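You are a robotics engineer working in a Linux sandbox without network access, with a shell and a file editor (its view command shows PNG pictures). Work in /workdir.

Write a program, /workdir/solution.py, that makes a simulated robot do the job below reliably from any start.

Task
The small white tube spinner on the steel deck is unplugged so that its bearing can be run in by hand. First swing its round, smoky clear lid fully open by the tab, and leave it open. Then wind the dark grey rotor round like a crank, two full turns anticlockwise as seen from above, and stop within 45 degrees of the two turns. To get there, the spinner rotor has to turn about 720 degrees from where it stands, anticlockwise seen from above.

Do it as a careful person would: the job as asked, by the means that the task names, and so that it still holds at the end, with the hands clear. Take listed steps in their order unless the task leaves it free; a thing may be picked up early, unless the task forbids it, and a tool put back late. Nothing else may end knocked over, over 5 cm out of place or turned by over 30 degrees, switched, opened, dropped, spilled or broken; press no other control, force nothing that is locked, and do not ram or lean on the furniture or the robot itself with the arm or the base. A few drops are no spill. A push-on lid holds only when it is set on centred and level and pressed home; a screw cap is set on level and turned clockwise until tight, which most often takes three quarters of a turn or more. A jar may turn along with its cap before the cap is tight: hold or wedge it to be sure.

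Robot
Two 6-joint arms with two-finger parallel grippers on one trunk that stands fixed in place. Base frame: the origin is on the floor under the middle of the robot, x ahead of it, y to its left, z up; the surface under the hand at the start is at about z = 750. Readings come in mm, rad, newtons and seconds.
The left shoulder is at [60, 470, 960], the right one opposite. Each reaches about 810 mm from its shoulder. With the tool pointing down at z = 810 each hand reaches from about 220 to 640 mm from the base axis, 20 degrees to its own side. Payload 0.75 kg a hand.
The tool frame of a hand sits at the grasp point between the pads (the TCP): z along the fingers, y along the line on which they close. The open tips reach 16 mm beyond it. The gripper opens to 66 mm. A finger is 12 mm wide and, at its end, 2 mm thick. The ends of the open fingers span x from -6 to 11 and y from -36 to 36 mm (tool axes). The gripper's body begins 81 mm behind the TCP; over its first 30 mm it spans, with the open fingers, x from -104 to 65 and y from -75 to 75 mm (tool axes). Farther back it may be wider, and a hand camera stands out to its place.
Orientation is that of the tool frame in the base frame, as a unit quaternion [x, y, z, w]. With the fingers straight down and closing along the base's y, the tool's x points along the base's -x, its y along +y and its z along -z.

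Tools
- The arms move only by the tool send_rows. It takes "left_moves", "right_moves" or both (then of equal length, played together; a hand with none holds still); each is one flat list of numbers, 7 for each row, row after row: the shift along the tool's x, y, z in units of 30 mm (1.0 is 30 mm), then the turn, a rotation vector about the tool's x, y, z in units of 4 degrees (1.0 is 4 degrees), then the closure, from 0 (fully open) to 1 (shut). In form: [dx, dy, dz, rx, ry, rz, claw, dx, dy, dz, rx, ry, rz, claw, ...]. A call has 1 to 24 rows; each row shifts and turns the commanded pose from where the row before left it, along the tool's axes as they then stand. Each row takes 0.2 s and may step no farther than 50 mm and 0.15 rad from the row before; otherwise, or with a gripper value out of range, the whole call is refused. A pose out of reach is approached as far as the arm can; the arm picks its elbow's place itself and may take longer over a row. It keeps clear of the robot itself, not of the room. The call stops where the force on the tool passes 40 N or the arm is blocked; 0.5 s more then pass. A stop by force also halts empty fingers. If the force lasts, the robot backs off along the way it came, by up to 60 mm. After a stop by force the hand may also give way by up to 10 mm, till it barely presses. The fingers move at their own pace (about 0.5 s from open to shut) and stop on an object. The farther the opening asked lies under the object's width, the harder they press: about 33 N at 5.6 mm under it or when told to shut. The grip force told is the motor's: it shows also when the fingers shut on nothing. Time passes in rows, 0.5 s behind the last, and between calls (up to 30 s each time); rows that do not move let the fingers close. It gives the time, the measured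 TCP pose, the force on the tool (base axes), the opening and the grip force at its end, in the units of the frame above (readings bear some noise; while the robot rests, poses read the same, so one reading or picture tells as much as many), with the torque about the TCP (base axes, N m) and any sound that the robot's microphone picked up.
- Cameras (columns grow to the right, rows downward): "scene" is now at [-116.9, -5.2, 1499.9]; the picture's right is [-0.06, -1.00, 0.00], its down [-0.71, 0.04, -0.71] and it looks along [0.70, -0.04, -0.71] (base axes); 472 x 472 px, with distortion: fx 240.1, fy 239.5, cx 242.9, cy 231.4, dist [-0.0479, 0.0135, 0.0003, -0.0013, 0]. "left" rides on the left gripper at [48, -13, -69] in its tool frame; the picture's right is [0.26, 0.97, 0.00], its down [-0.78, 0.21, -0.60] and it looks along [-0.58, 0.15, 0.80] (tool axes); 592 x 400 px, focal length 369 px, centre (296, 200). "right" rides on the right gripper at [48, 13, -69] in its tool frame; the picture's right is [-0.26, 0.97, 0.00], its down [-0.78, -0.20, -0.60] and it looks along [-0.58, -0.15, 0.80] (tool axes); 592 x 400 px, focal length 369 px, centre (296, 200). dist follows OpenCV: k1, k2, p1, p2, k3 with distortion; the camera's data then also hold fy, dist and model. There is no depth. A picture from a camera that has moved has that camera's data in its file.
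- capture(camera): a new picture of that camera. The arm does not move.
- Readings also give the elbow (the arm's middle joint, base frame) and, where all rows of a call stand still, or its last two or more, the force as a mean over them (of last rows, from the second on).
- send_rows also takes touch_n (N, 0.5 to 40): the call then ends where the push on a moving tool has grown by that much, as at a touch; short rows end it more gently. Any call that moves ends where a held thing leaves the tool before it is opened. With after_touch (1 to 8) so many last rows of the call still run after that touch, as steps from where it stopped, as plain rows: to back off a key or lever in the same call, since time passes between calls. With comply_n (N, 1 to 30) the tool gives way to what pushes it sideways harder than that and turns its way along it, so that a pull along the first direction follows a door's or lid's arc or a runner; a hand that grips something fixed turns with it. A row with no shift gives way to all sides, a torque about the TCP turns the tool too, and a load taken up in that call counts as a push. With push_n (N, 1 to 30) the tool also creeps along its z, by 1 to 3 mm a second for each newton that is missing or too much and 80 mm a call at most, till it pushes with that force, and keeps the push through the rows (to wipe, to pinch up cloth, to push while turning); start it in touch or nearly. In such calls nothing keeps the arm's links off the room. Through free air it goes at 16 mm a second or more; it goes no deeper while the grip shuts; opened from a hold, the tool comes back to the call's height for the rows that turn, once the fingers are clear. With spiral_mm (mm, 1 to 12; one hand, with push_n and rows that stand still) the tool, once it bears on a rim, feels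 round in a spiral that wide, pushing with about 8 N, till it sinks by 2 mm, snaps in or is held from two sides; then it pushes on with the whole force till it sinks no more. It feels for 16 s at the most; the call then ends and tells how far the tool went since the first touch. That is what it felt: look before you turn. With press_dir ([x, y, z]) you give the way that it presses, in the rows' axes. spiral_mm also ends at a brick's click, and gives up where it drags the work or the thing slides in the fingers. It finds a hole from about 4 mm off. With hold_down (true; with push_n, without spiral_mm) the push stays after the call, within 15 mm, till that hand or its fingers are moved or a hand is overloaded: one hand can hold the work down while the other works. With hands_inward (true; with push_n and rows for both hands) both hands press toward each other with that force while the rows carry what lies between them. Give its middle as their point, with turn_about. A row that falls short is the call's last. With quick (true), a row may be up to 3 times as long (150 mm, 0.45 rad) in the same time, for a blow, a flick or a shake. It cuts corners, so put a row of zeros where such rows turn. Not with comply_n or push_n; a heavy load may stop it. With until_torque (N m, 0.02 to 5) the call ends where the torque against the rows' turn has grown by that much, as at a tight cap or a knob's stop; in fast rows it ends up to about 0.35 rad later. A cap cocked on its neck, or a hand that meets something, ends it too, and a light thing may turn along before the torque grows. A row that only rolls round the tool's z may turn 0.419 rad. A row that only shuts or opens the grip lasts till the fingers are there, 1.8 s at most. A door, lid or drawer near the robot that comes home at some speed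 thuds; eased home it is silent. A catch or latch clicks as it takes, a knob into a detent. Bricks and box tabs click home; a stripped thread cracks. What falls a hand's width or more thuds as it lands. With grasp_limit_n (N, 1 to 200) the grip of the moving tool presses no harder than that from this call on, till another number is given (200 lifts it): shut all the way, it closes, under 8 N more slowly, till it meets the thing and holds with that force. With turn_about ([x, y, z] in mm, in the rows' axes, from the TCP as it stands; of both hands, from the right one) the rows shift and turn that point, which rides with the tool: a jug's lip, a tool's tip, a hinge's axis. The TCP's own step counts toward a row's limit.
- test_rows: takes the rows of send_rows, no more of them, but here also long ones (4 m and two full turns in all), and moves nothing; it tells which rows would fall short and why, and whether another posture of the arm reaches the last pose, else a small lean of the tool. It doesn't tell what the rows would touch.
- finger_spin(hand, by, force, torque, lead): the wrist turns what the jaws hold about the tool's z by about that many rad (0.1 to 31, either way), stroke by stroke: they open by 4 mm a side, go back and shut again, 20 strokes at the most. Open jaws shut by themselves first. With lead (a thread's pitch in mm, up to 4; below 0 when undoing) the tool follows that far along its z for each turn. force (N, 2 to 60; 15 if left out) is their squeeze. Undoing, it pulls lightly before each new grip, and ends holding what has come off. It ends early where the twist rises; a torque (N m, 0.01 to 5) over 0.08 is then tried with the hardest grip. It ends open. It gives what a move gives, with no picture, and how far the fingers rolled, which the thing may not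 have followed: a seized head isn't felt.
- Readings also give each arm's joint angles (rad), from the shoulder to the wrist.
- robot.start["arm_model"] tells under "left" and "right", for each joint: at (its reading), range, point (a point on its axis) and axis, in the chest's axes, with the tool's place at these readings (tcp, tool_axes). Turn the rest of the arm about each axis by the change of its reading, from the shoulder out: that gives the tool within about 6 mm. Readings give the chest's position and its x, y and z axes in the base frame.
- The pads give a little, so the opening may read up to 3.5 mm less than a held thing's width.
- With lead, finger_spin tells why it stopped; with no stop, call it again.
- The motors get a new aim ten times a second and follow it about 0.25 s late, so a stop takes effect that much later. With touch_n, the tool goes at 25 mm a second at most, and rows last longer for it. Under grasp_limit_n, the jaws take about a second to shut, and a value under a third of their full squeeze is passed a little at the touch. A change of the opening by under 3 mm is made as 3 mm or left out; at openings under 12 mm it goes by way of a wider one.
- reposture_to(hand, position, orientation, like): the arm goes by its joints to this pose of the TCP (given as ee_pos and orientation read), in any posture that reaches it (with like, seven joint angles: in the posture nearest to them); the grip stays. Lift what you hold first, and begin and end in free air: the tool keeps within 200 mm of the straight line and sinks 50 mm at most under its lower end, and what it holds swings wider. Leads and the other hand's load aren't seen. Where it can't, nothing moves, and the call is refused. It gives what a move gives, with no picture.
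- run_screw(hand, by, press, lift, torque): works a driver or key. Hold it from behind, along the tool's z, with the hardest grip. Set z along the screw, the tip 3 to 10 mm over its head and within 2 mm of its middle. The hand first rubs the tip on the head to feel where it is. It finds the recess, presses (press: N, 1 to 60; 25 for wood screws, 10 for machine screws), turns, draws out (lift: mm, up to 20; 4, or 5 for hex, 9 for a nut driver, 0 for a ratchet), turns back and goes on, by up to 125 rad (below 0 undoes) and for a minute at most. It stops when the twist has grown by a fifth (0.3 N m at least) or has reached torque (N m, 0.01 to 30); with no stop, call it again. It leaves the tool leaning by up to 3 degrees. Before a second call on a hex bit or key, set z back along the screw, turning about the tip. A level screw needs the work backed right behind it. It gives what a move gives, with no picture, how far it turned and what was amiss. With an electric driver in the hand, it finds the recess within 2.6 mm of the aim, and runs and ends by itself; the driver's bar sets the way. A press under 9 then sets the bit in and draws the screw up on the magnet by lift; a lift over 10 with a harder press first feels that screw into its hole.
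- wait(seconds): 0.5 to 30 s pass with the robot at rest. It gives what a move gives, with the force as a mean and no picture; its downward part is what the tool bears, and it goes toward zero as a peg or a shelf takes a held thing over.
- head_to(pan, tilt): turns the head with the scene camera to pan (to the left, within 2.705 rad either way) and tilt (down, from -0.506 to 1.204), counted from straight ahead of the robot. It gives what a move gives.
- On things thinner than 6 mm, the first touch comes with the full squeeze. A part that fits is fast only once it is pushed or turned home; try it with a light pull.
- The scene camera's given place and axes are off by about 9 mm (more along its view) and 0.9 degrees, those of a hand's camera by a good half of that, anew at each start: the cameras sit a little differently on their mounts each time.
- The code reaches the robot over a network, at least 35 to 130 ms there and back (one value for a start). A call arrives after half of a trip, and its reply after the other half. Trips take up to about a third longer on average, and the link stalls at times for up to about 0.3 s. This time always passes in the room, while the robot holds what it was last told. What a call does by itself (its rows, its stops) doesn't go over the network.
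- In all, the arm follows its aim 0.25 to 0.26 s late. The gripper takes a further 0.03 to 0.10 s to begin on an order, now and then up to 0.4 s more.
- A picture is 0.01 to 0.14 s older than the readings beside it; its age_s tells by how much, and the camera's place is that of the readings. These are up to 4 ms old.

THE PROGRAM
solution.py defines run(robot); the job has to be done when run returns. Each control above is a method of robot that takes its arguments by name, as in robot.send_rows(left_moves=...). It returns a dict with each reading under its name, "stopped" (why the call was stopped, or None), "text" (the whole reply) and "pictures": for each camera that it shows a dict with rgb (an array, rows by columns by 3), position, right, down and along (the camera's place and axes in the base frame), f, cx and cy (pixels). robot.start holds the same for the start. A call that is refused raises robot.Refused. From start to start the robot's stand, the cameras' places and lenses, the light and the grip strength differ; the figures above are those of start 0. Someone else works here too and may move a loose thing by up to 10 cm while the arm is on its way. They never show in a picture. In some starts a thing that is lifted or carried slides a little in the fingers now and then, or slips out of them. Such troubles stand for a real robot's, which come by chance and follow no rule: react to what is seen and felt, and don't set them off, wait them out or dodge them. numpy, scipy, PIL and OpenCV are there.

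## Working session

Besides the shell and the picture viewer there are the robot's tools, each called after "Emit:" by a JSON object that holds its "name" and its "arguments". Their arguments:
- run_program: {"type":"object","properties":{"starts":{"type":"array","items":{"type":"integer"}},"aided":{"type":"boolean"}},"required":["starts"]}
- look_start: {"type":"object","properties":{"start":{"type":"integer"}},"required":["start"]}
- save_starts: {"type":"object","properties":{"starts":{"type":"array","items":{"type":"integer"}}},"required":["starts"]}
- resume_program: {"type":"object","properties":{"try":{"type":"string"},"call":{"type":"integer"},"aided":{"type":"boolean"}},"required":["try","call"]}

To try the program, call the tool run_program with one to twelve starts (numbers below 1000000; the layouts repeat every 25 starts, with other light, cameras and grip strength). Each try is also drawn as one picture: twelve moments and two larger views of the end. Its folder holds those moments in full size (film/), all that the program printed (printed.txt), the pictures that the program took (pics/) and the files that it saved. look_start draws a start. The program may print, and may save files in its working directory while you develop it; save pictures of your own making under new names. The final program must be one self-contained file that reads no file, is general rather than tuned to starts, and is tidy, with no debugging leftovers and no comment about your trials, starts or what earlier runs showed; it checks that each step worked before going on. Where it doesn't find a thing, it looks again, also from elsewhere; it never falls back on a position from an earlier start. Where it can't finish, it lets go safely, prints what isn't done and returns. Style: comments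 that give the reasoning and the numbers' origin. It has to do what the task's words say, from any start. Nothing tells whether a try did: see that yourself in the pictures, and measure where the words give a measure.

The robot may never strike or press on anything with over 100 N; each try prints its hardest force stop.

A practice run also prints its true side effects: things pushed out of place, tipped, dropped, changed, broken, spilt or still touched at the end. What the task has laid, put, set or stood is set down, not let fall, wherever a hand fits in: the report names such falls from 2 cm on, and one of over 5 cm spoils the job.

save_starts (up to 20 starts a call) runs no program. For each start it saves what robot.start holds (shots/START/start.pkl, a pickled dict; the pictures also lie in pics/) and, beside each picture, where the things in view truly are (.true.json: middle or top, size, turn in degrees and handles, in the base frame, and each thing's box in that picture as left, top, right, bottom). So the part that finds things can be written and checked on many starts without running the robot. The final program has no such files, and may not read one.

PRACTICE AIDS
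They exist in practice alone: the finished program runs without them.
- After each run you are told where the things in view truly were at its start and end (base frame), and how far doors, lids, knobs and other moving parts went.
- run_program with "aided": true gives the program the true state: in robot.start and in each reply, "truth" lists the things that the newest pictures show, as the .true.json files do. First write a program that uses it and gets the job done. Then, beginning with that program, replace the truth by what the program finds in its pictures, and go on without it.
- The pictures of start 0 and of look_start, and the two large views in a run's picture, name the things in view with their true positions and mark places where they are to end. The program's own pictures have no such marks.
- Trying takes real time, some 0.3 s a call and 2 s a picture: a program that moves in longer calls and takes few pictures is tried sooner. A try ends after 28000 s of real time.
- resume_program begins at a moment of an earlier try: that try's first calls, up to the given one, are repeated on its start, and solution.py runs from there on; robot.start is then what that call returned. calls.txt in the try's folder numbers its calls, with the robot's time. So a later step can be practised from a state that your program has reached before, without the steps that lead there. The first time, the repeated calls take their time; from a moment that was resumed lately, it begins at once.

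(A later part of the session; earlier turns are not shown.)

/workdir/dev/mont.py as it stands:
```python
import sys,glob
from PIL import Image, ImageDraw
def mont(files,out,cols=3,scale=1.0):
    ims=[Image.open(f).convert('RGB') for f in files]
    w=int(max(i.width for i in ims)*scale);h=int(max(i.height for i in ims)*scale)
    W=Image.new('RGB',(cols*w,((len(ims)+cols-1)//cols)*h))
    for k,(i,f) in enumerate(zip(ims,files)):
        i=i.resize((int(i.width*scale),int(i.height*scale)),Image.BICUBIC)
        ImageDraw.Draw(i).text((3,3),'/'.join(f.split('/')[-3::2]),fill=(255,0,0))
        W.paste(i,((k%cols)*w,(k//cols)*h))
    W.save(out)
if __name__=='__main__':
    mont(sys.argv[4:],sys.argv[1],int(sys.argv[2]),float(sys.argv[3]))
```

Emit:
{"name": "run_program", "arguments": {"starts": [25,26,27,128,129,130], "aided": false}}

```text
start 25: the program ran to its end; ended at 298 s after 177 calls; force stops 0; side effects: none; picture: runs/011_start25/film.png
truly, at the start (base frame, mm): spinner lid middle [500.0, -3.0, 861.0], turned to -0.0 degrees (shut 0.0, open 105.0); spinner rotor middle [500.0, 0.0, 825.0], turned to 0.0 degrees (shut 0.0, open 360.0); spin button middle [540.0, -98.0, 819.0], slid to -0.0 (shut 0.0, open 3.0); tube spinner cord middle [450.0, 160.0, 764.0]; tube spinner middle [500.0, -25.0, 781.0], turned -90.0 degrees; tube spinner plug middle [440.0, 250.0, 769.0], turned -84.0 degrees; tube cap middle [616.0, -161.0, 797.0], turned -112.0 degrees; tube cap middle [620.0, -251.0, 797.0], turned -75.0 degrees; sample tube middle [616.0, -161.0, 775.0], turned -112.0 degrees; tube cap middle [653.0, -178.0, 797.0], turned -90.0 degrees; sample tube middle [620.0, -251.0, 775.0], turned -75.0 degrees; tube cap middle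 [670.0, -159.0, 797.0], turned -88.0 degrees; tube cap middle [607.0, -353.0, 797.0], turned -120.0 degrees; sample tube middle [653.0, -178.0, 775.0], turned -90.0 degrees; tube cap middle [671.0, -195.0, 797.0], turned -101.0 degrees; tube cap middle [672.0, -213.0, 797.0], turned -64.0 degrees
truly, at the end (base frame, mm): spinner lid middle [499.0, 130.0, 873.0], turned to 105.0 degrees (shut 0.0, open 105.0); spinner rotor middle [500.0, 1.0, 825.0], turned to 719.8 degrees (shut 0.0, open 360.0); tube spinner plug middle [440.0, 250.0, 769.0], turned -84.0 degrees; tube spinner cord middle [449.0, 160.0, 764.0]; spin button middle [541.0, -97.0, 819.0], slid to -0.0 (shut 0.0, open 3.0); mixer platform hood middle [586.0, 481.0, 872.0], turned to -0.0 degrees (shut 0.0, open 140.0); tube spinner middle [500.0, -24.0, 781.0], turned -90.0 degrees; tube cap middle [607.0, -353.0, 797.0], turned -120.0 degrees; tube cap middle [620.0, -251.0, 797.0], turned -75.0 degrees; tube cap middle [616.0, -161.0, 797.0], turned -112.0 degrees
truly, parts that move: spinner lid turns from 0 (shut) to 105 (open) degrees: -0 at the start, -0 to 105 on the way, 105 at the end; spinner rotor turns from 0 (shut) to 360 (open) degrees: 0 at the start, 0 to 719.9 on the way, 719.8 at the end; spin button slides from 0 (shut) to 3 (open) mm: -0 at the start, -0 to -0 on the way, -0 at the end; mixer start button slides from 0 (shut) to 3 (open) mm: -0 at the start, -0 to -0 on the way, -0 at the end; mixer platform hood turns from 0 (shut) to 140 (open) degrees: -0 at the start, -0 to -0 on the way, -0 at the end; vortexer mode dial turns from 0 (shut) to 90 (open) degrees: 0 at the start, 0 to 0 on the way, 0 at the end; vortexer cup slides from 0 (shut) to 3 (open) mm: -0 at the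 start, -0 to -0 on the way, -0 at the end; mixer platform slides from -5 (shut) to 5 (open) mm: 0 at the start, 0 to 0 on the way, 0 at the end
Backing off: the spinner has shifted.
Done: the lid is fully open and the rotor is wound by 719 degrees.

start 26: the program ran to its end; ended at 257 s after 165 calls; force stops 0; side effects: none; picture: runs/011_start26/film.png
truly, at the start (base frame, mm): spinner lid middle [450.0, 97.0, 861.0], turned to -0.0 degrees (shut 0.0, open 105.0); spinner rotor middle [450.0, 100.0, 825.0], turned to 0.0 degrees (shut 0.0, open 360.0); tube spinner cord middle [400.0, 260.0, 764.0]; tube spinner plug middle [390.0, 350.0, 769.0], turned -84.0 degrees; spin button middle [490.0, 2.0, 819.0], slid to -0.0 (shut 0.0, open 3.0); tube spinner middle [450.0, 75.0, 781.0], turned -90.0 degrees; tube cap middle [566.0, -61.0, 797.0], turned -112.0 degrees; vortexer mode dial middle [632.0, 92.0, 817.0], turned to 0.0 degrees (shut 0.0, open 90.0); sample tube middle [566.0, -61.0, 775.0], turned -112.0 degrees; tube cap middle [570.0, -151.0, 797.0], turned -75.0 degrees; tube cap middle [603.0, -78.0, 797.0], turned -90.0 degrees; sample tube middle [570.0, -151.0, 775.0], turned -75.0 degrees; tube cap middle [620.0, -59.0, 797.0], turned -88.0 degrees; sample tube middle [603.0, -78.0, 775.0], turned -90.0 degrees; tube cap middle [621.0, -95.0, 797.0], turned -101.0 degrees; tube cap middle [622.0, -113.0, 797.0], turned -64.0 degrees
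truly, at the end (base frame, mm): spinner lid middle [447.0, 231.0, 873.0], turned to 105.0 degrees (shut 0.0, open 105.0); spinner rotor middle [449.0, 101.0, 825.0], turned to 712.6 degrees (shut 0.0, open 360.0); tube spinner plug middle [390.0, 350.0, 769.0], turned -84.0 degrees; tube spinner cord middle [398.0, 261.0, 764.0]; tube spinner middle [449.0, 76.0, 781.0], turned -89.0 degrees; tube cap middle [557.0, -253.0, 797.0], turned -120.0 degrees; sample tube middle [557.0, -253.0, 775.0], turned -120.0 degrees; tube cap middle [570.0, -151.0, 797.0], turned -75.0 degrees; spin button middle [490.0, 4.0, 819.0], slid to -0.0 (shut 0.0, open 3.0); tube cap middle [611.0, -258.0, 797.0], turned -83.0 degrees; sample tube middle [570.0, -151.0, 775.0], turned -75.0 degrees; tube cap middle [603.0, -347.0, 797.0], turned -96.0 degrees; tube rack middle [580.0, -300.0, 763.0], turned -95.0 degrees; tube cap middle [566.0, -61.0, 797.0], turned -112.0 degrees; expired sample tube middle [611.0, -258.0, 775.0], turned -83.0 degrees
truly, parts that move: spinner lid turns from 0 (shut) to 105 (open) degrees: -0 at the start, -0 to 105 on the way, 105 at the end; spinner rotor turns from 0 (shut) to 360 (open) degrees: 0 at the start, 0 to 725.4 on the way, 712.6 at the end; spin button slides from 0 (shut) to 3 (open) mm: -0 at the start, -0 to -0 on the way, -0 at the end; vortexer mode dial turns from 0 (shut) to 90 (open) degrees: 0 at the start, 0 to 0 on the way, 0 at the end; vortexer cup slides from 0 (shut) to 3 (open) mm: -0 at the start, -0 to -0 on the way, -0 at the end; mixer platform hood turns from 0 (shut) to 140 (open) degrees: -0 at the start, -0 to -0 on the way, -0 at the end; mixer platform slides from -5 (shut) to 5 (open) mm: 0 at the start, 0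 to 0 on the way, 0 at the end; warmer temperature dial turns from 0 (shut) to 180 (open) degrees: 0 at the start, 0 to 0 on the way, 0 at the end
Done: the lid is fully open and the rotor is wound by 712 degrees.

start 27: the program ran to its end; ended at 234 s after 147 calls; force stops 0; side effects: none; picture: runs/011_start27/film.png
truly, at the start (base frame, mm): spinner lid middle [450.0, 47.0, 861.0], turned to -0.0 degrees (shut 0.0, open 105.0); spinner rotor middle [450.0, 50.0, 825.0], turned to 0.0 degrees (shut 0.0, open 360.0); spin button middle [490.0, -48.0, 819.0], slid to -0.0 (shut 0.0, open 3.0); tube spinner middle [450.0, 25.0, 781.0], turned -90.0 degrees; tube spinner plug middle [390.0, 300.0, 769.0], turned -84.0 degrees; tube spinner cord middle [400.0, 210.0, 764.0]; tube cap middle [566.0, -111.0, 797.0], turned -112.0 degrees; sample tube middle [566.0, -111.0, 775.0], turned -112.0 degrees; tube cap middle [570.0, -201.0, 797.0], turned -75.0 degrees; tube cap middle [603.0, -128.0, 797.0], turned -90.0 degrees; sample tube middle [570.0, -201.0, 775.0], turned -75.0 degrees
truly, at the end (base frame, mm): spinner lid middle [450.0, 180.0, 873.0], turned to 105.0 degrees (shut 0.0, open 105.0); spinner rotor middle [450.0, 50.0, 825.0], turned to 722.6 degrees (shut 0.0, open 360.0); tube spinner plug middle [390.0, 300.0, 769.0], turned -84.0 degrees; tube spinner cord middle [400.0, 210.0, 764.0]; spin button middle [490.0, -48.0, 819.0], slid to -0.0 (shut 0.0, open 3.0); tube cap middle [557.0, -303.0, 797.0], turned -120.0 degrees; tube cap middle [570.0, -201.0, 797.0], turned -75.0 degrees; sample tube middle [557.0, -303.0, 775.0], turned -120.0 degrees; tube spinner middle [450.0, 25.0, 781.0], turned -90.0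 degrees; sample tube middle [570.0, -201.0, 775.0], turned -75.0 degrees; mixer platform hood middle [536.0, 531.0, 872.0], turned to -0.0 degrees (shut 0.0, open 140.0); tube cap middle [566.0, -111.0, 797.0], turned -112.0 degrees; tube cap middle [611.0, -308.0, 797.0], turned -83.0 degrees; sample tube middle [566.0, -111.0, 775.0], turned -112.0 degrees; tube rack middle [580.0, -350.0, 763.0], turned -95.0 degrees; tube cap middle [603.0, -128.0, 797.0], turned -90.0 degrees
truly, parts that move: spinner lid turns from 0 (shut) to 105 (open) degrees: -0 at the start, -0 to 105 on the way, 105 at the end; spinner rotor turns from 0 (shut) to 360 (open) degrees: 0 at the start, 0 to 722.6 on the way, 722.6 at the end; spin button slides from 0 (shut) to 3 (open) mm: -0 at the start, -0 to -0 on the way, -0 at the end; mixer start button slides from 0 (shut) to 3 (open) mm: -0 at the start, -0 to -0 on the way, -0 at the end; mixer platform hood turns from 0 (shut) to 140 (open) degrees: -0 at the start, -0 to -0 on the way, -0 at the end; vortexer mode dial turns from 0 (shut) to 90 (open) degrees: 0 at the start, 0 to 0 on the way, 0 at the end; vortexer cup slides from 0 (shut) to 3 (open) mm: -0 at the start, -0 to -0 on the way, -0 at the end; mixer platform slides from -5 (shut) to 5 (open) mm: 0 at the start, 0 to 0 on the way, 0 at the end
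Done: the lid is fully open and the rotor is wound by 724 degrees.

start 128: the program ran to its end; ended at 231 s after 149 calls; force stops 0; side effects: none; picture: runs/011_start128/film.png
truly, at the start (base frame, mm): spinner lid middle [500.0, -3.0, 861.0], turned to -0.0 degrees (shut 0.0, open 105.0); spinner rotor middle [500.0, 0.0, 825.0], turned to 0.0 degrees (shut 0.0, open 360.0); spin button middle [540.0, -98.0, 819.0], slid to -0.0 (shut 0.0, open 3.0); tube spinner middle [500.0, -25.0, 781.0], turned -90.0 degrees; tube spinner plug middle [440.0, 250.0, 769.0], turned -84.0 degrees; tube spinner cord middle [450.0, 160.0, 764.0]; tube cap middle [616.0, -161.0, 797.0], turned -112.0 degrees
truly, at the end (base frame, mm): spinner lid middle [499.0, 130.0, 873.0], turned to 105.0 degrees (shut 0.0, open 105.0); spinner rotor middle [500.0, 0.0, 825.0], turned to 723.8 degrees (shut 0.0, open 360.0); tube spinner plug middle [440.0, 250.0, 769.0], turned -84.0 degrees; tube spinner cord middle [450.0, 160.0, 764.0]; spin button middle [540.0, -98.0, 819.0], slid to -0.0 (shut 0.0, open 3.0); mixer platform hood middle [586.0, 481.0, 872.0], turned to -0.0 degrees (shut 0.0, open 140.0); tube spinner middle [500.0, -25.0, 781.0], turned -90.0 degrees; tube cap middle [607.0, -353.0, 797.0], turned -120.0 degrees; tube cap middle [620.0, -251.0, 797.0], turned -75.0 degrees; tube cap middle [616.0, -161.0, 797.0], turned -112.0 degrees; sample tube middle [607.0, -353.0, 775.0], turned -120.0 degrees
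truly, parts that move: spinner lid turns from 0 (shut) to 105 (open) degrees: -0 at the start, -0 to 105 on the way, 105 at the end; spinner rotor turns from 0 (shut) to 360 (open) degrees: 0 at the start, 0 to 723.8 on the way, 723.8 at the end; spin button slides from 0 (shut) to 3 (open) mm: -0 at the start, -0 to -0 on the way, -0 at the end; mixer start button slides from 0 (shut) to 3 (open) mm: -0 at the start, -0 to -0 on the way, -0 at the end; mixer platform hood turns from 0 (shut) to 140 (open) degrees: -0 at the start, -0 to -0 on the way, -0 at the end; vortexer mode dial turns from 0 (shut) to 90 (open) degrees: 0 at the start, 0 to 0 on the way, 0 at the end; vortexer cup slides from 0 (shut) to 3 (open) mm: -0 at the start, -0 to -0 on the way, -0 at the end; mixer platform slides from -5 (shut) to 5 (open) mm: 0 at the start, 0 to 0 on the way, 0 at the end
Done: the lid is fully open and the rotor is wound by 723 degrees.

start 129: the program ran to its end; ended at 239 s after 148 calls; force stops 0; side effects: none; picture: runs/011_start129/film.png
truly, at the start (base frame, mm): spinner lid middle [450.0, 97.0, 861.0], turned to -0.0 degrees (shut 0.0, open 105.0); spinner rotor middle [450.0, 100.0, 825.0], turned to 0.0 degrees (shut 0.0, open 360.0); spin button middle [490.0, 2.0, 819.0], slid to -0.0 (shut 0.0, open 3.0); tube spinner middle [450.0, 75.0, 781.0], turned -90.0 degrees; tube spinner plug middle [390.0, 350.0, 769.0], turned -84.0 degrees; tube spinner cord middle [400.0, 260.0, 764.0]; tube cap middle [566.0, -62.0, 797.0], turned -112.0 degrees; sample tube middle [566.0, -62.0, 775.0], turned -112.0 degrees; tube cap middle [570.0, -151.0, 797.0], turned -75.0 degrees; tube cap middle [603.0, -78.0, 797.0], turned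 -90.0 degrees; sample tube middle [570.0, -151.0, 775.0], turned -75.0 degrees; tube cap middle [620.0, -59.0, 797.0], turned -88.0 degrees; sample tube middle [603.0, -78.0, 775.0], turned -90.0 degrees; tube cap middle [621.0, -95.0, 797.0], turned -101.0 degrees; tube cap middle [622.0, -113.0, 797.0], turned -64.0 degrees; tube rack middle [595.0, -105.0, 763.0], turned -87.0 degrees
truly, at the end (base frame, mm): spinner lid middle [448.0, 230.0, 873.0], turned to 105.0 degrees (shut 0.0, open 105.0); spinner rotor middle [449.0, 100.0, 825.0], turned to 721.9 degrees (shut 0.0, open 360.0); tube spinner plug middle [390.0, 350.0, 769.0], turned -84.0 degrees; tube spinner cord middle [399.0, 260.0, 764.0]; tube spinner middle [449.0, 75.0, 781.0], turned -90.0 degrees; tube cap middle [557.0, -253.0, 797.0], turned -120.0 degrees; sample tube middle [557.0, -253.0, 775.0], turned -120.0 degrees; tube cap middle [570.0, -151.0, 797.0], turned -75.0 degrees; spin button middle [490.0, 3.0, 819.0], slid to -0.0 (shut 0.0, open 3.0); tube cap middle [611.0, -258.0, 797.0], turned -83.0 degrees; sample tube middle [570.0, -151.0, 775.0], turned -75.0 degrees; tube cap middle [603.0, -347.0, 797.0], turned -96.0 degrees; tube rack middle [580.0, -300.0, 763.0], turned -95.0 degrees; tube cap middle [566.0, -62.0, 797.0], turned -112.0 degrees; expired sample tube middle [611.0, -258.0, 775.0], turned -83.0 degrees; sample tube middle [603.0, -347.0, 775.0], turned -96.0 degrees
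truly, parts that move: spinner lid turns from 0 (shut) to 105 (open) degrees: -0 at the start, -0 to 105 on the way, 105 at the end; spinner rotor turns from 0 (shut) to 360 (open) degrees: 0 at the start, 0 to 721.9 on the way, 721.9 at the end; spin button slides from 0 (shut) to 3 (open) mm: -0 at the start, -0 to -0 on the way, -0 at the end; mixer start button slides from 0 (shut) to 3 (open) mm: -0 at the start, -0 to -0 on the way, -0 at the end; vortexer mode dial turns from 0 (shut) to 90 (open) degrees: 0 at the start, 0 to 0 on the way, 0 at the end; vortexer cup slides from 0 (shut) to 3 (open) mm: -0 at the start, -0 to -0 on the way, -0 at the end; mixer platform hood turns from 0 (shut) to 140 (open) degrees: -0 at the start, -0 to -0 on the way, -0 at the end; mixer platform slides from -5 (shut) to 5 (open) mm: 0 at the start, 0 to 0 on the way, 0 at the end
Done: the lid is fully open and the rotor is wound by 722 degrees.

start 130: the program ran to its end; ended at 235 s after 147 calls; force stops 0; side effects: none; picture: runs/011_start130/film.png
truly, at the start (base frame, mm): spinner lid middle [450.0, 47.0, 861.0], turned to -0.0 degrees (shut 0.0, open 105.0); spinner rotor middle [450.0, 50.0, 825.0], turned to 0.0 degrees (shut 0.0, open 360.0); spin button middle [490.0, -48.0, 819.0], slid to -0.0 (shut 0.0, open 3.0); tube spinner plug middle [390.0, 300.0, 769.0], turned -84.0 degrees; tube spinner cord middle [400.0, 210.0, 764.0]; tube spinner middle [450.0, 25.0, 781.0], turned -90.0 degrees; tube cap middle [566.0, -112.0, 797.0], turned -112.0 degrees; mixer start button middle [540.0, 420.0, 807.0], slid to -0.0 (shut 0.0, open 3.0); sample tube middle [566.0, -112.0, 775.0], turned -112.0 degrees; tube cap middle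 [570.0, -201.0, 797.0], turned -75.0 degrees; mixer platform hood middle [536.0, 531.0, 872.0], turned to -0.0 degrees (shut 0.0, open 140.0); tube cap middle [603.0, -128.0, 797.0], turned -90.0 degrees; tube cap middle [620.0, -109.0, 797.0], turned -88.0 degrees; vortexer mode dial middle [632.0, 42.0, 817.0], turned to 0.0 degrees (shut 0.0, open 90.0); sample tube middle [570.0, -201.0, 775.0], turned -75.0 degrees; sample tube middle [603.0, -128.0, 775.0], turned -90.0 degrees
truly, at the end (base frame, mm): spinner lid middle [439.0, 182.0, 873.0], turned to 105.0 degrees (shut 0.0, open 105.0); spinner rotor middle [445.0, 53.0, 825.0], turned to 719.0 degrees (shut 0.0, open 360.0); tube spinner plug middle [390.0, 301.0, 769.0], turned -86.0 degrees; tube spinner cord middle [392.0, 214.0, 764.0]; tube cap middle [557.0, -303.0, 797.0], turned -120.0 degrees; spin button middle [490.0, -43.0, 819.0], slid to -0.0 (shut 0.0, open 3.0); tube spinner middle [446.0, 28.0, 781.0], turned -87.0 degrees; tube cap middle [570.0, -201.0, 797.0], turned -75.0 degrees; sample tube middle [557.0, -303.0, 775.0], turned -120.0 degrees; sample tube middle [570.0, -201.0, 775.0], turned -75.0 degrees; tube cap middle [566.0, -112.0, 797.0], turned -112.0 degrees; mixer platform hood middle [536.0, 531.0, 872.0], turned to -0.0 degrees (shut 0.0, open 140.0); tube cap middle [611.0, -308.0, 797.0], turned -83.0 degrees; sample tube middle [566.0, -112.0, 775.0], turned -112.0 degrees; tube rack middle [580.0, -350.0, 763.0], turned -95.0 degrees; tube cap middle [603.0, -128.0, 797.0], turned -90.0 degrees
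truly, parts that move: spinner lid turns from 0 (shut) to 105 (open) degrees: -0 at the start, -0 to 105 on the way, 105 at the end; spinner rotor turns from 0 (shut) to 360 (open) degrees: 0 at the start, 0 to 719 on the way, 719 at the end; spin button slides from 0 (shut) to 3 (open) mm: -0 at the start, -0 to -0 on the way, -0 at the end; mixer start button slides from 0 (shut) to 3 (open) mm: -0 at the start, -0 to -0 on the way, -0 at the end; mixer platform hood turns from 0 (shut) to 140 (open) degrees: -0 at the start, -0 to -0 on the way, -0 at the end; vortexer mode dial turns from 0 (shut) to 90 (open) degrees: 0 at the start, 0 to 0 on the way, 0 at the end; vortexer cup slides from 0 (shut) to 3 (open) mm: -0 at the start, -0 to -0 on the way, -0 at the end; mixer platform slides from -5 (shut) to 5 (open) mm: 0 at the start, 0 to 0 on the way, 0 at the end
Done: the lid is fully open and the rotor is wound by 718 degrees.
```

View /workdir/runs/011_start25/film.png

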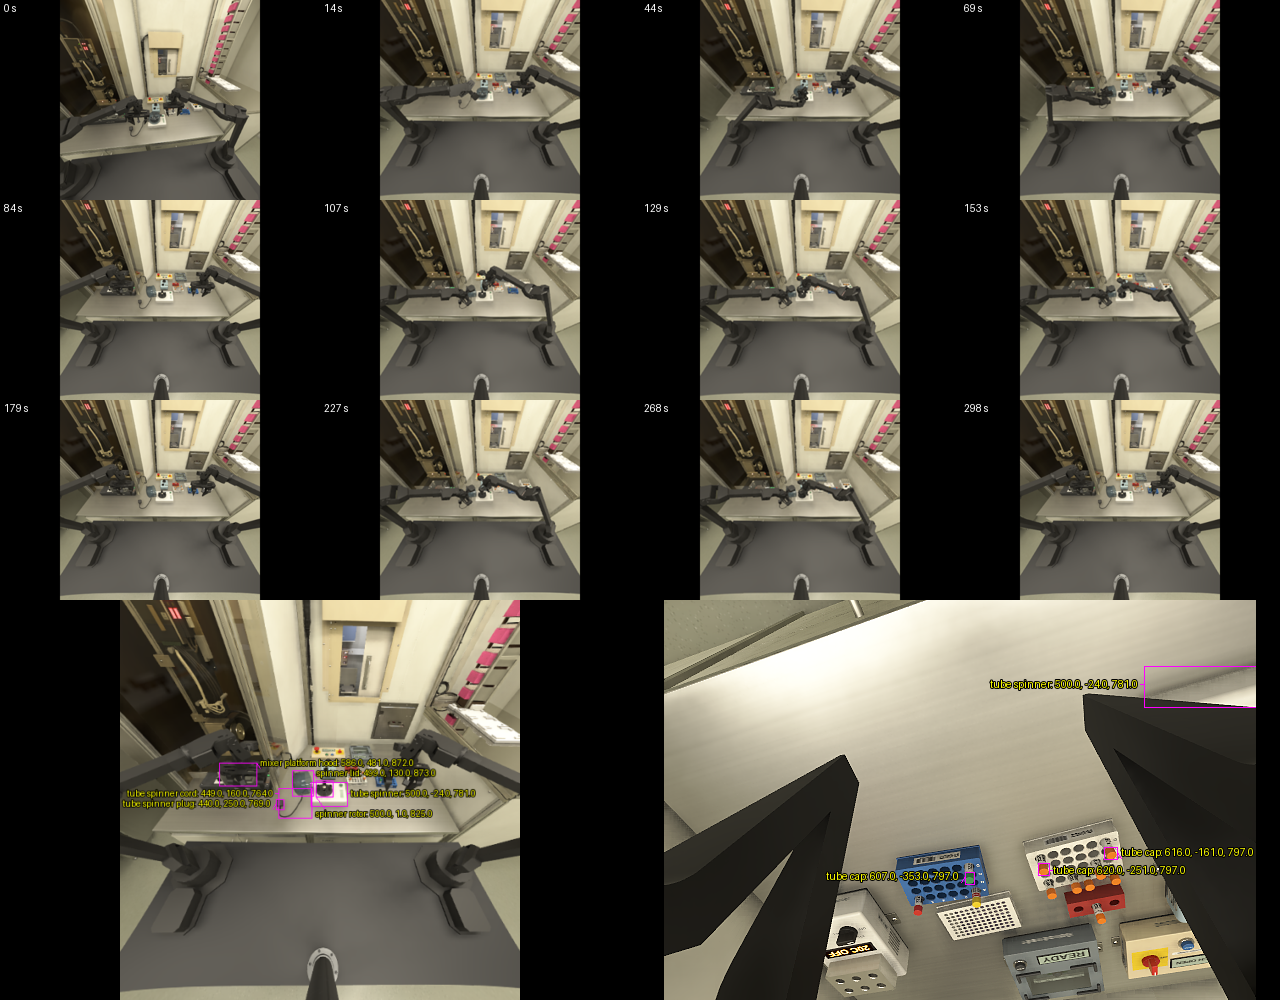

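```bash
cd /workdir; ls runs/011_start25; ls runs/011_start25/pics | wc -l; cat dev/calls.py; cut -c1-160 runs/011_start25/calls.txt | sed -n 30,180p
```

```text
calls.txt
film
film.png
pics
printed.txt
solution.py
100
import pickle,sys,numpy as np
np.set_printoptions(precision=1,suppress=True,linewidth=200)
st,C,F=pickle.load(open(f'/workdir/runs/{sys.argv[1]}/log.pkl','rb')); side=sys.argv[4] if len(sys.argv)>4 else 'left'
for i in range(int(sys.argv[2]),int(sys.argv[3])+1):
    n,kw,r=C[i-1]; T={x['name']:x for x in r.get('truth') or []}
    print(i,n,{k:(v if not k.endswith('moves') else (len(v)//7,round(v[-1],2))) for k,v in kw.items()},'t',r.get('t'),r.get(side+'_ee_pos'),'gap',r.get(side+'_finger_gap'),'gf',r.get(side+'_grasp_force'),'F',r.get(side+'_wrist_force'),'T',r.get(side+'_torque'),'lid',T.get('spinner lid',{}).get('now'),r.get('stopped'),[l for l in r['text'].split('\n') if 'sound' in l or 'heard' in l])
30 63.8 s send_rows
31 65.7 s send_rows
32 68.2 s send_rows
33 69.3 s send_rows
34 70.3 s send_rows
35 72.7 s send_rows
36 73.7 s send_rows
37 73.8 s capture
38 75.9 s send_rows
39 81.4 s send_rows
40 82.4 s send_rows
41 83.2 s send_rows
42 84.3 s head_to
43 84.4 s capture
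44 89.9 s send_rows
45 90.0 s capture
46 96.7 s send_rows
47 99.8 s send_rows
48 99.8 s capture
49 106.7 s send_rows
50 108.2 s send_rows
51 108.3 s capture
52 110.6 s send_rows
53 113.0 s send_rows
54 115.5 s send_rows
55 115.7 s capture
56 118.7 s send_rows
57 121.1 s send_rows
58 123.6 s send_rows
59 126.0 s send_rows
60 126.1 s capture
61 129.2 s send_rows
62 131.6 s send_rows
63 131.7 s capture
64 133.6 s send_rows
65 135.4 s send_rows
66 137.6 s send_rows
67 138.8 s send_rows
68 140.0 s send_rows
69 140.1 s capture
70 141.9 s send_rows
71 143.2 s send_rows
72 143.3 s capture
73 145.2 s send_rows
74 146.4 s send_rows
75 146.5 s capture
76 148.3 s send_rows
77 149.6 s send_rows
78 149.7 s capture
79 151.5 s send_rows
80 152.7 s send_rows
81 153.1 s capture
82 154.9 s send_rows
83 156.2 s send_rows
84 156.3 s capture
85 158.1 s send_rows
86 159.3 s send_rows
87 159.4 s capture
88 161.3 s send_rows
89 162.7 s send_rows
90 162.8 s capture
91 164.7 s send_rows
92 165.9 s send_rows
93 166.0 s capture
94 170.7 s send_rows
95 171.9 s send_rows
96 174.5 s send_rows
97 177.6 s send_rows
98 178.7 s head_to
99 178.9 s capture
100 184.6 s send_rows
101 184.7 s capture
102 191.4 s send_rows
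103 194.6 s send_rows
104 194.7 s capture
105 201.6 s send_rows
106 203.0 s send_rows
107 203.1 s capture
108 205.7 s send_rows
109 208.2 s send_rows
110 210.6 s send_rows
111 210.7 s capture
112 213.8 s send_rows
113 216.2 s send_rows
114 218.7 s send_rows
115 221.2 s send_rows
116 221.3 s capture
117 224.5 s send_rows
118 226.9 s send_rows
119 227.0 s capture
120 228.9 s send_rows
121 230.8 s send_rows
122 232.6 s send_rows
123 233.8 s send_rows
124 235.0 s send_rows
125 235.1 s capture
126 237.0 s send_rows
127 238.4 s send_rows
128 238.8 s capture
129 240.7 s send_rows
130 242.0 s send_rows
131 242.1 s capture
132 243.9 s send_rows
133 245.2 s send_rows
134 245.3 s capture
135 247.2 s send_rows
136 248.5 s send_rows
137 248.6 s capture
138 250.5 s send_rows
139 251.7 s send_rows
140 251.8 s capture
141 253.7 s send_rows
142 254.9 s send_rows
143 255.0 s capture
144 256.9 s send_rows
145 258.1 s send_rows
146 258.2 s capture
147 260.1 s send_rows
148 261.3 s send_rows
149 261.4 s capture
150 263.4 s send_rows
151 264.6 s send_rows
152 264.7 s capture
153 266.6 s send_rows
154 267.8 s send_rows
155 267.9 s capture
156 269.7 s send_rows
157 270.9 s send_rows
158 271.0 s capture
159 272.9 s send_rows
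160 274.1 s send_rows
161 274.2 s capture
162 276.1 s send_rows
163 277.3 s send_rows
164 277.4 s capture
165 279.3 s send_rows
166 280.6 s send_rows
167 280.7 s capture
168 282.2 s send_rows
169 283.0 s send_rows
170 283.1 s capture
171 287.6 s send_rows
172 290.6 s send_rows
173 291.5 s send_rows
174 291.6 s capture
175 294.2 s send_rows
176 296.8 s send_rows
177 297.6 s send_rows
```

```bash
cd /workdir; ls runs/011_start25/pics | tr '\n' ' '; echo; ls runs/011_start26/pics | tr '\n' ' '; echo; tail -32 runs/011_start26/calls.txt | tr '\n' ';'; cat runs/011_start25/pics/$(ls runs/011_start25/pics | grep json | sed -n 20p)
```

```text
000_left.json 000_left.png 000_right.json 000_right.png 000_scene.json 000_scene.png 005_scene.json 005_scene.png 009_left.json 009_left.png 012_left.json 012_left.png 014_left.json 014_left.png 034_left.json 034_left.png 036_left.json 036_left.png 046_left.json 046_left.png 054_scene.json 054_scene.png 057_left.json 057_left.png 061_right.json 061_right.png 065_right.json 065_right.png 070_right.json 070_right.png 076_right.json 076_right.png 080_right.json 080_right.png 087_left.json 087_left.png 090_left.json 090_left.png 094_left.json 094_left.png 097_left.json 097_left.png 100_left.json 100_left.png 104_left.json 104_left.png 107_left.json 107_left.png 111_left.json 111_left.png 114_left.json 114_left.png 121_scene.json 121_scene.png 123_left.json 123_left.png 127_right.json 127_right.png 131_right.json 131_right.png 135_right.json 135_right.png 141_right.json 141_right.png 145_right.json 145_right.png 151_left.json 151_left.png 154_left.json 154_left.png 158_left.json 158_left.png 161_left.json 161_left.png 164_left.json 164_left.png 167_left.json 167_left.png 171_left.json 171_left.png 174_left.json 174_left.png 177_left.json 177_left.png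 180_left.json 180_left.png 184_left.json 184_left.png 187_left.json 187_left.png 190_left.json 190_left.png 193_left.json 193_left.png 196_left.json 196_left.png 200_left.json 200_left.png 204_left.json 204_left.png 
000_left.json 000_left.png 000_right.json 000_right.png 000_scene.json 000_scene.png 005_scene.json 005_scene.png 009_left.json 009_left.png 012_left.json 012_left.png 014_left.json 014_left.png 032_left.json 032_left.png 034_left.json 034_left.png 044_left.json 044_left.png 052_scene.json 052_scene.png 055_left.json 055_left.png 059_right.json 059_right.png 062_left.json 062_left.png 067_left.json 067_left.png 073_left.json 073_left.png 077_left.json 077_left.png 084_right.json 084_right.png 088_right.json 088_right.png 091_right.json 091_right.png 094_right.json 094_right.png 098_right.json 098_right.png 101_right.json 101_right.png 104_right.json 104_right.png 108_right.json 108_right.png 111_right.json 111_right.png 114_right.json 114_right.png 118_right.json 118_right.png 121_right.json 121_right.png 124_right.json 124_right.png 128_right.json 128_right.png 131_right.json 131_right.png 134_right.json 134_right.png 138_right.json 138_right.png 141_right.json 141_right.png 144_right.json 144_right.png 148_right.json 148_right.png 151_right.json 151_right.png 154_right.json 154_right.png 158_right.json 158_right.png 161_right.json 161_right.png 164_right.json 164_right.png 167_right.json 167_right.png 170_right.json 170_right.png 174_right.json 174_right.png 177_right.json 177_right.png 180_right.json 180_right.png 183_right.json 183_right.png 188_left.json 188_left.png 
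134 213.6 s send_rows;135 213.7 s capture;136 215.4 s send_rows;137 216.4 s send_rows;138 216.6 s capture;139 218.1 s send_rows;140 218.9 s send_rows;141 219.0 s capture;142 220.5 s send_rows;143 221.3 s send_rows;144 221.5 s capture;145 222.9 s send_rows;146 223.8 s send_rows;147 223.9 s capture;148 225.4 s send_rows;149 226.2 s send_rows;150 226.3 s capture;151 227.8 s send_rows;152 228.6 s send_rows;153 228.8 s capture;154 230.3 s send_rows;155 231.1 s send_rows;156 231.3 s capture;157 235.8 s send_rows;158 238.9 s send_rows;159 242.1 s send_rows;160 242.2 s capture;161 245.1 s send_rows;162 247.8 s send_rows;163 249.1 s send_rows;164 254.5 s send_rows;165 256.7 s send_rows;{"position": [266.1, 170.4, 978.8], "right": [0.5772, 0.8165, 0.0153], "down": [0.3883, -0.2908, 0.8745], "along": [0.7185, -0.4988, -0.4848], "f": 368.8, "cx": 296.0, "cy": 200.0, "age_s": 0.022}
```

```bash
cd /workdir; P=runs/011_start25/pics; python3 dev/mont.py /tmp/a.png 3 0.8 $P/057_left.png $P/087_left.png $P/107_left.png $P/111_left.png $P/114_left.png $P/123_left.png; P=runs/011_start26/pics; python3 dev/mont.py /tmp/b.png 4 0.65 $P/158_right.png $P/161_right.png $P/164_right.png $P/167_right.png $P/170_right.png $P/174_right.png $P/177_right.png $P/180_right.png $P/183_right.png $P/188_left.png
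```

```text
(no output)
```

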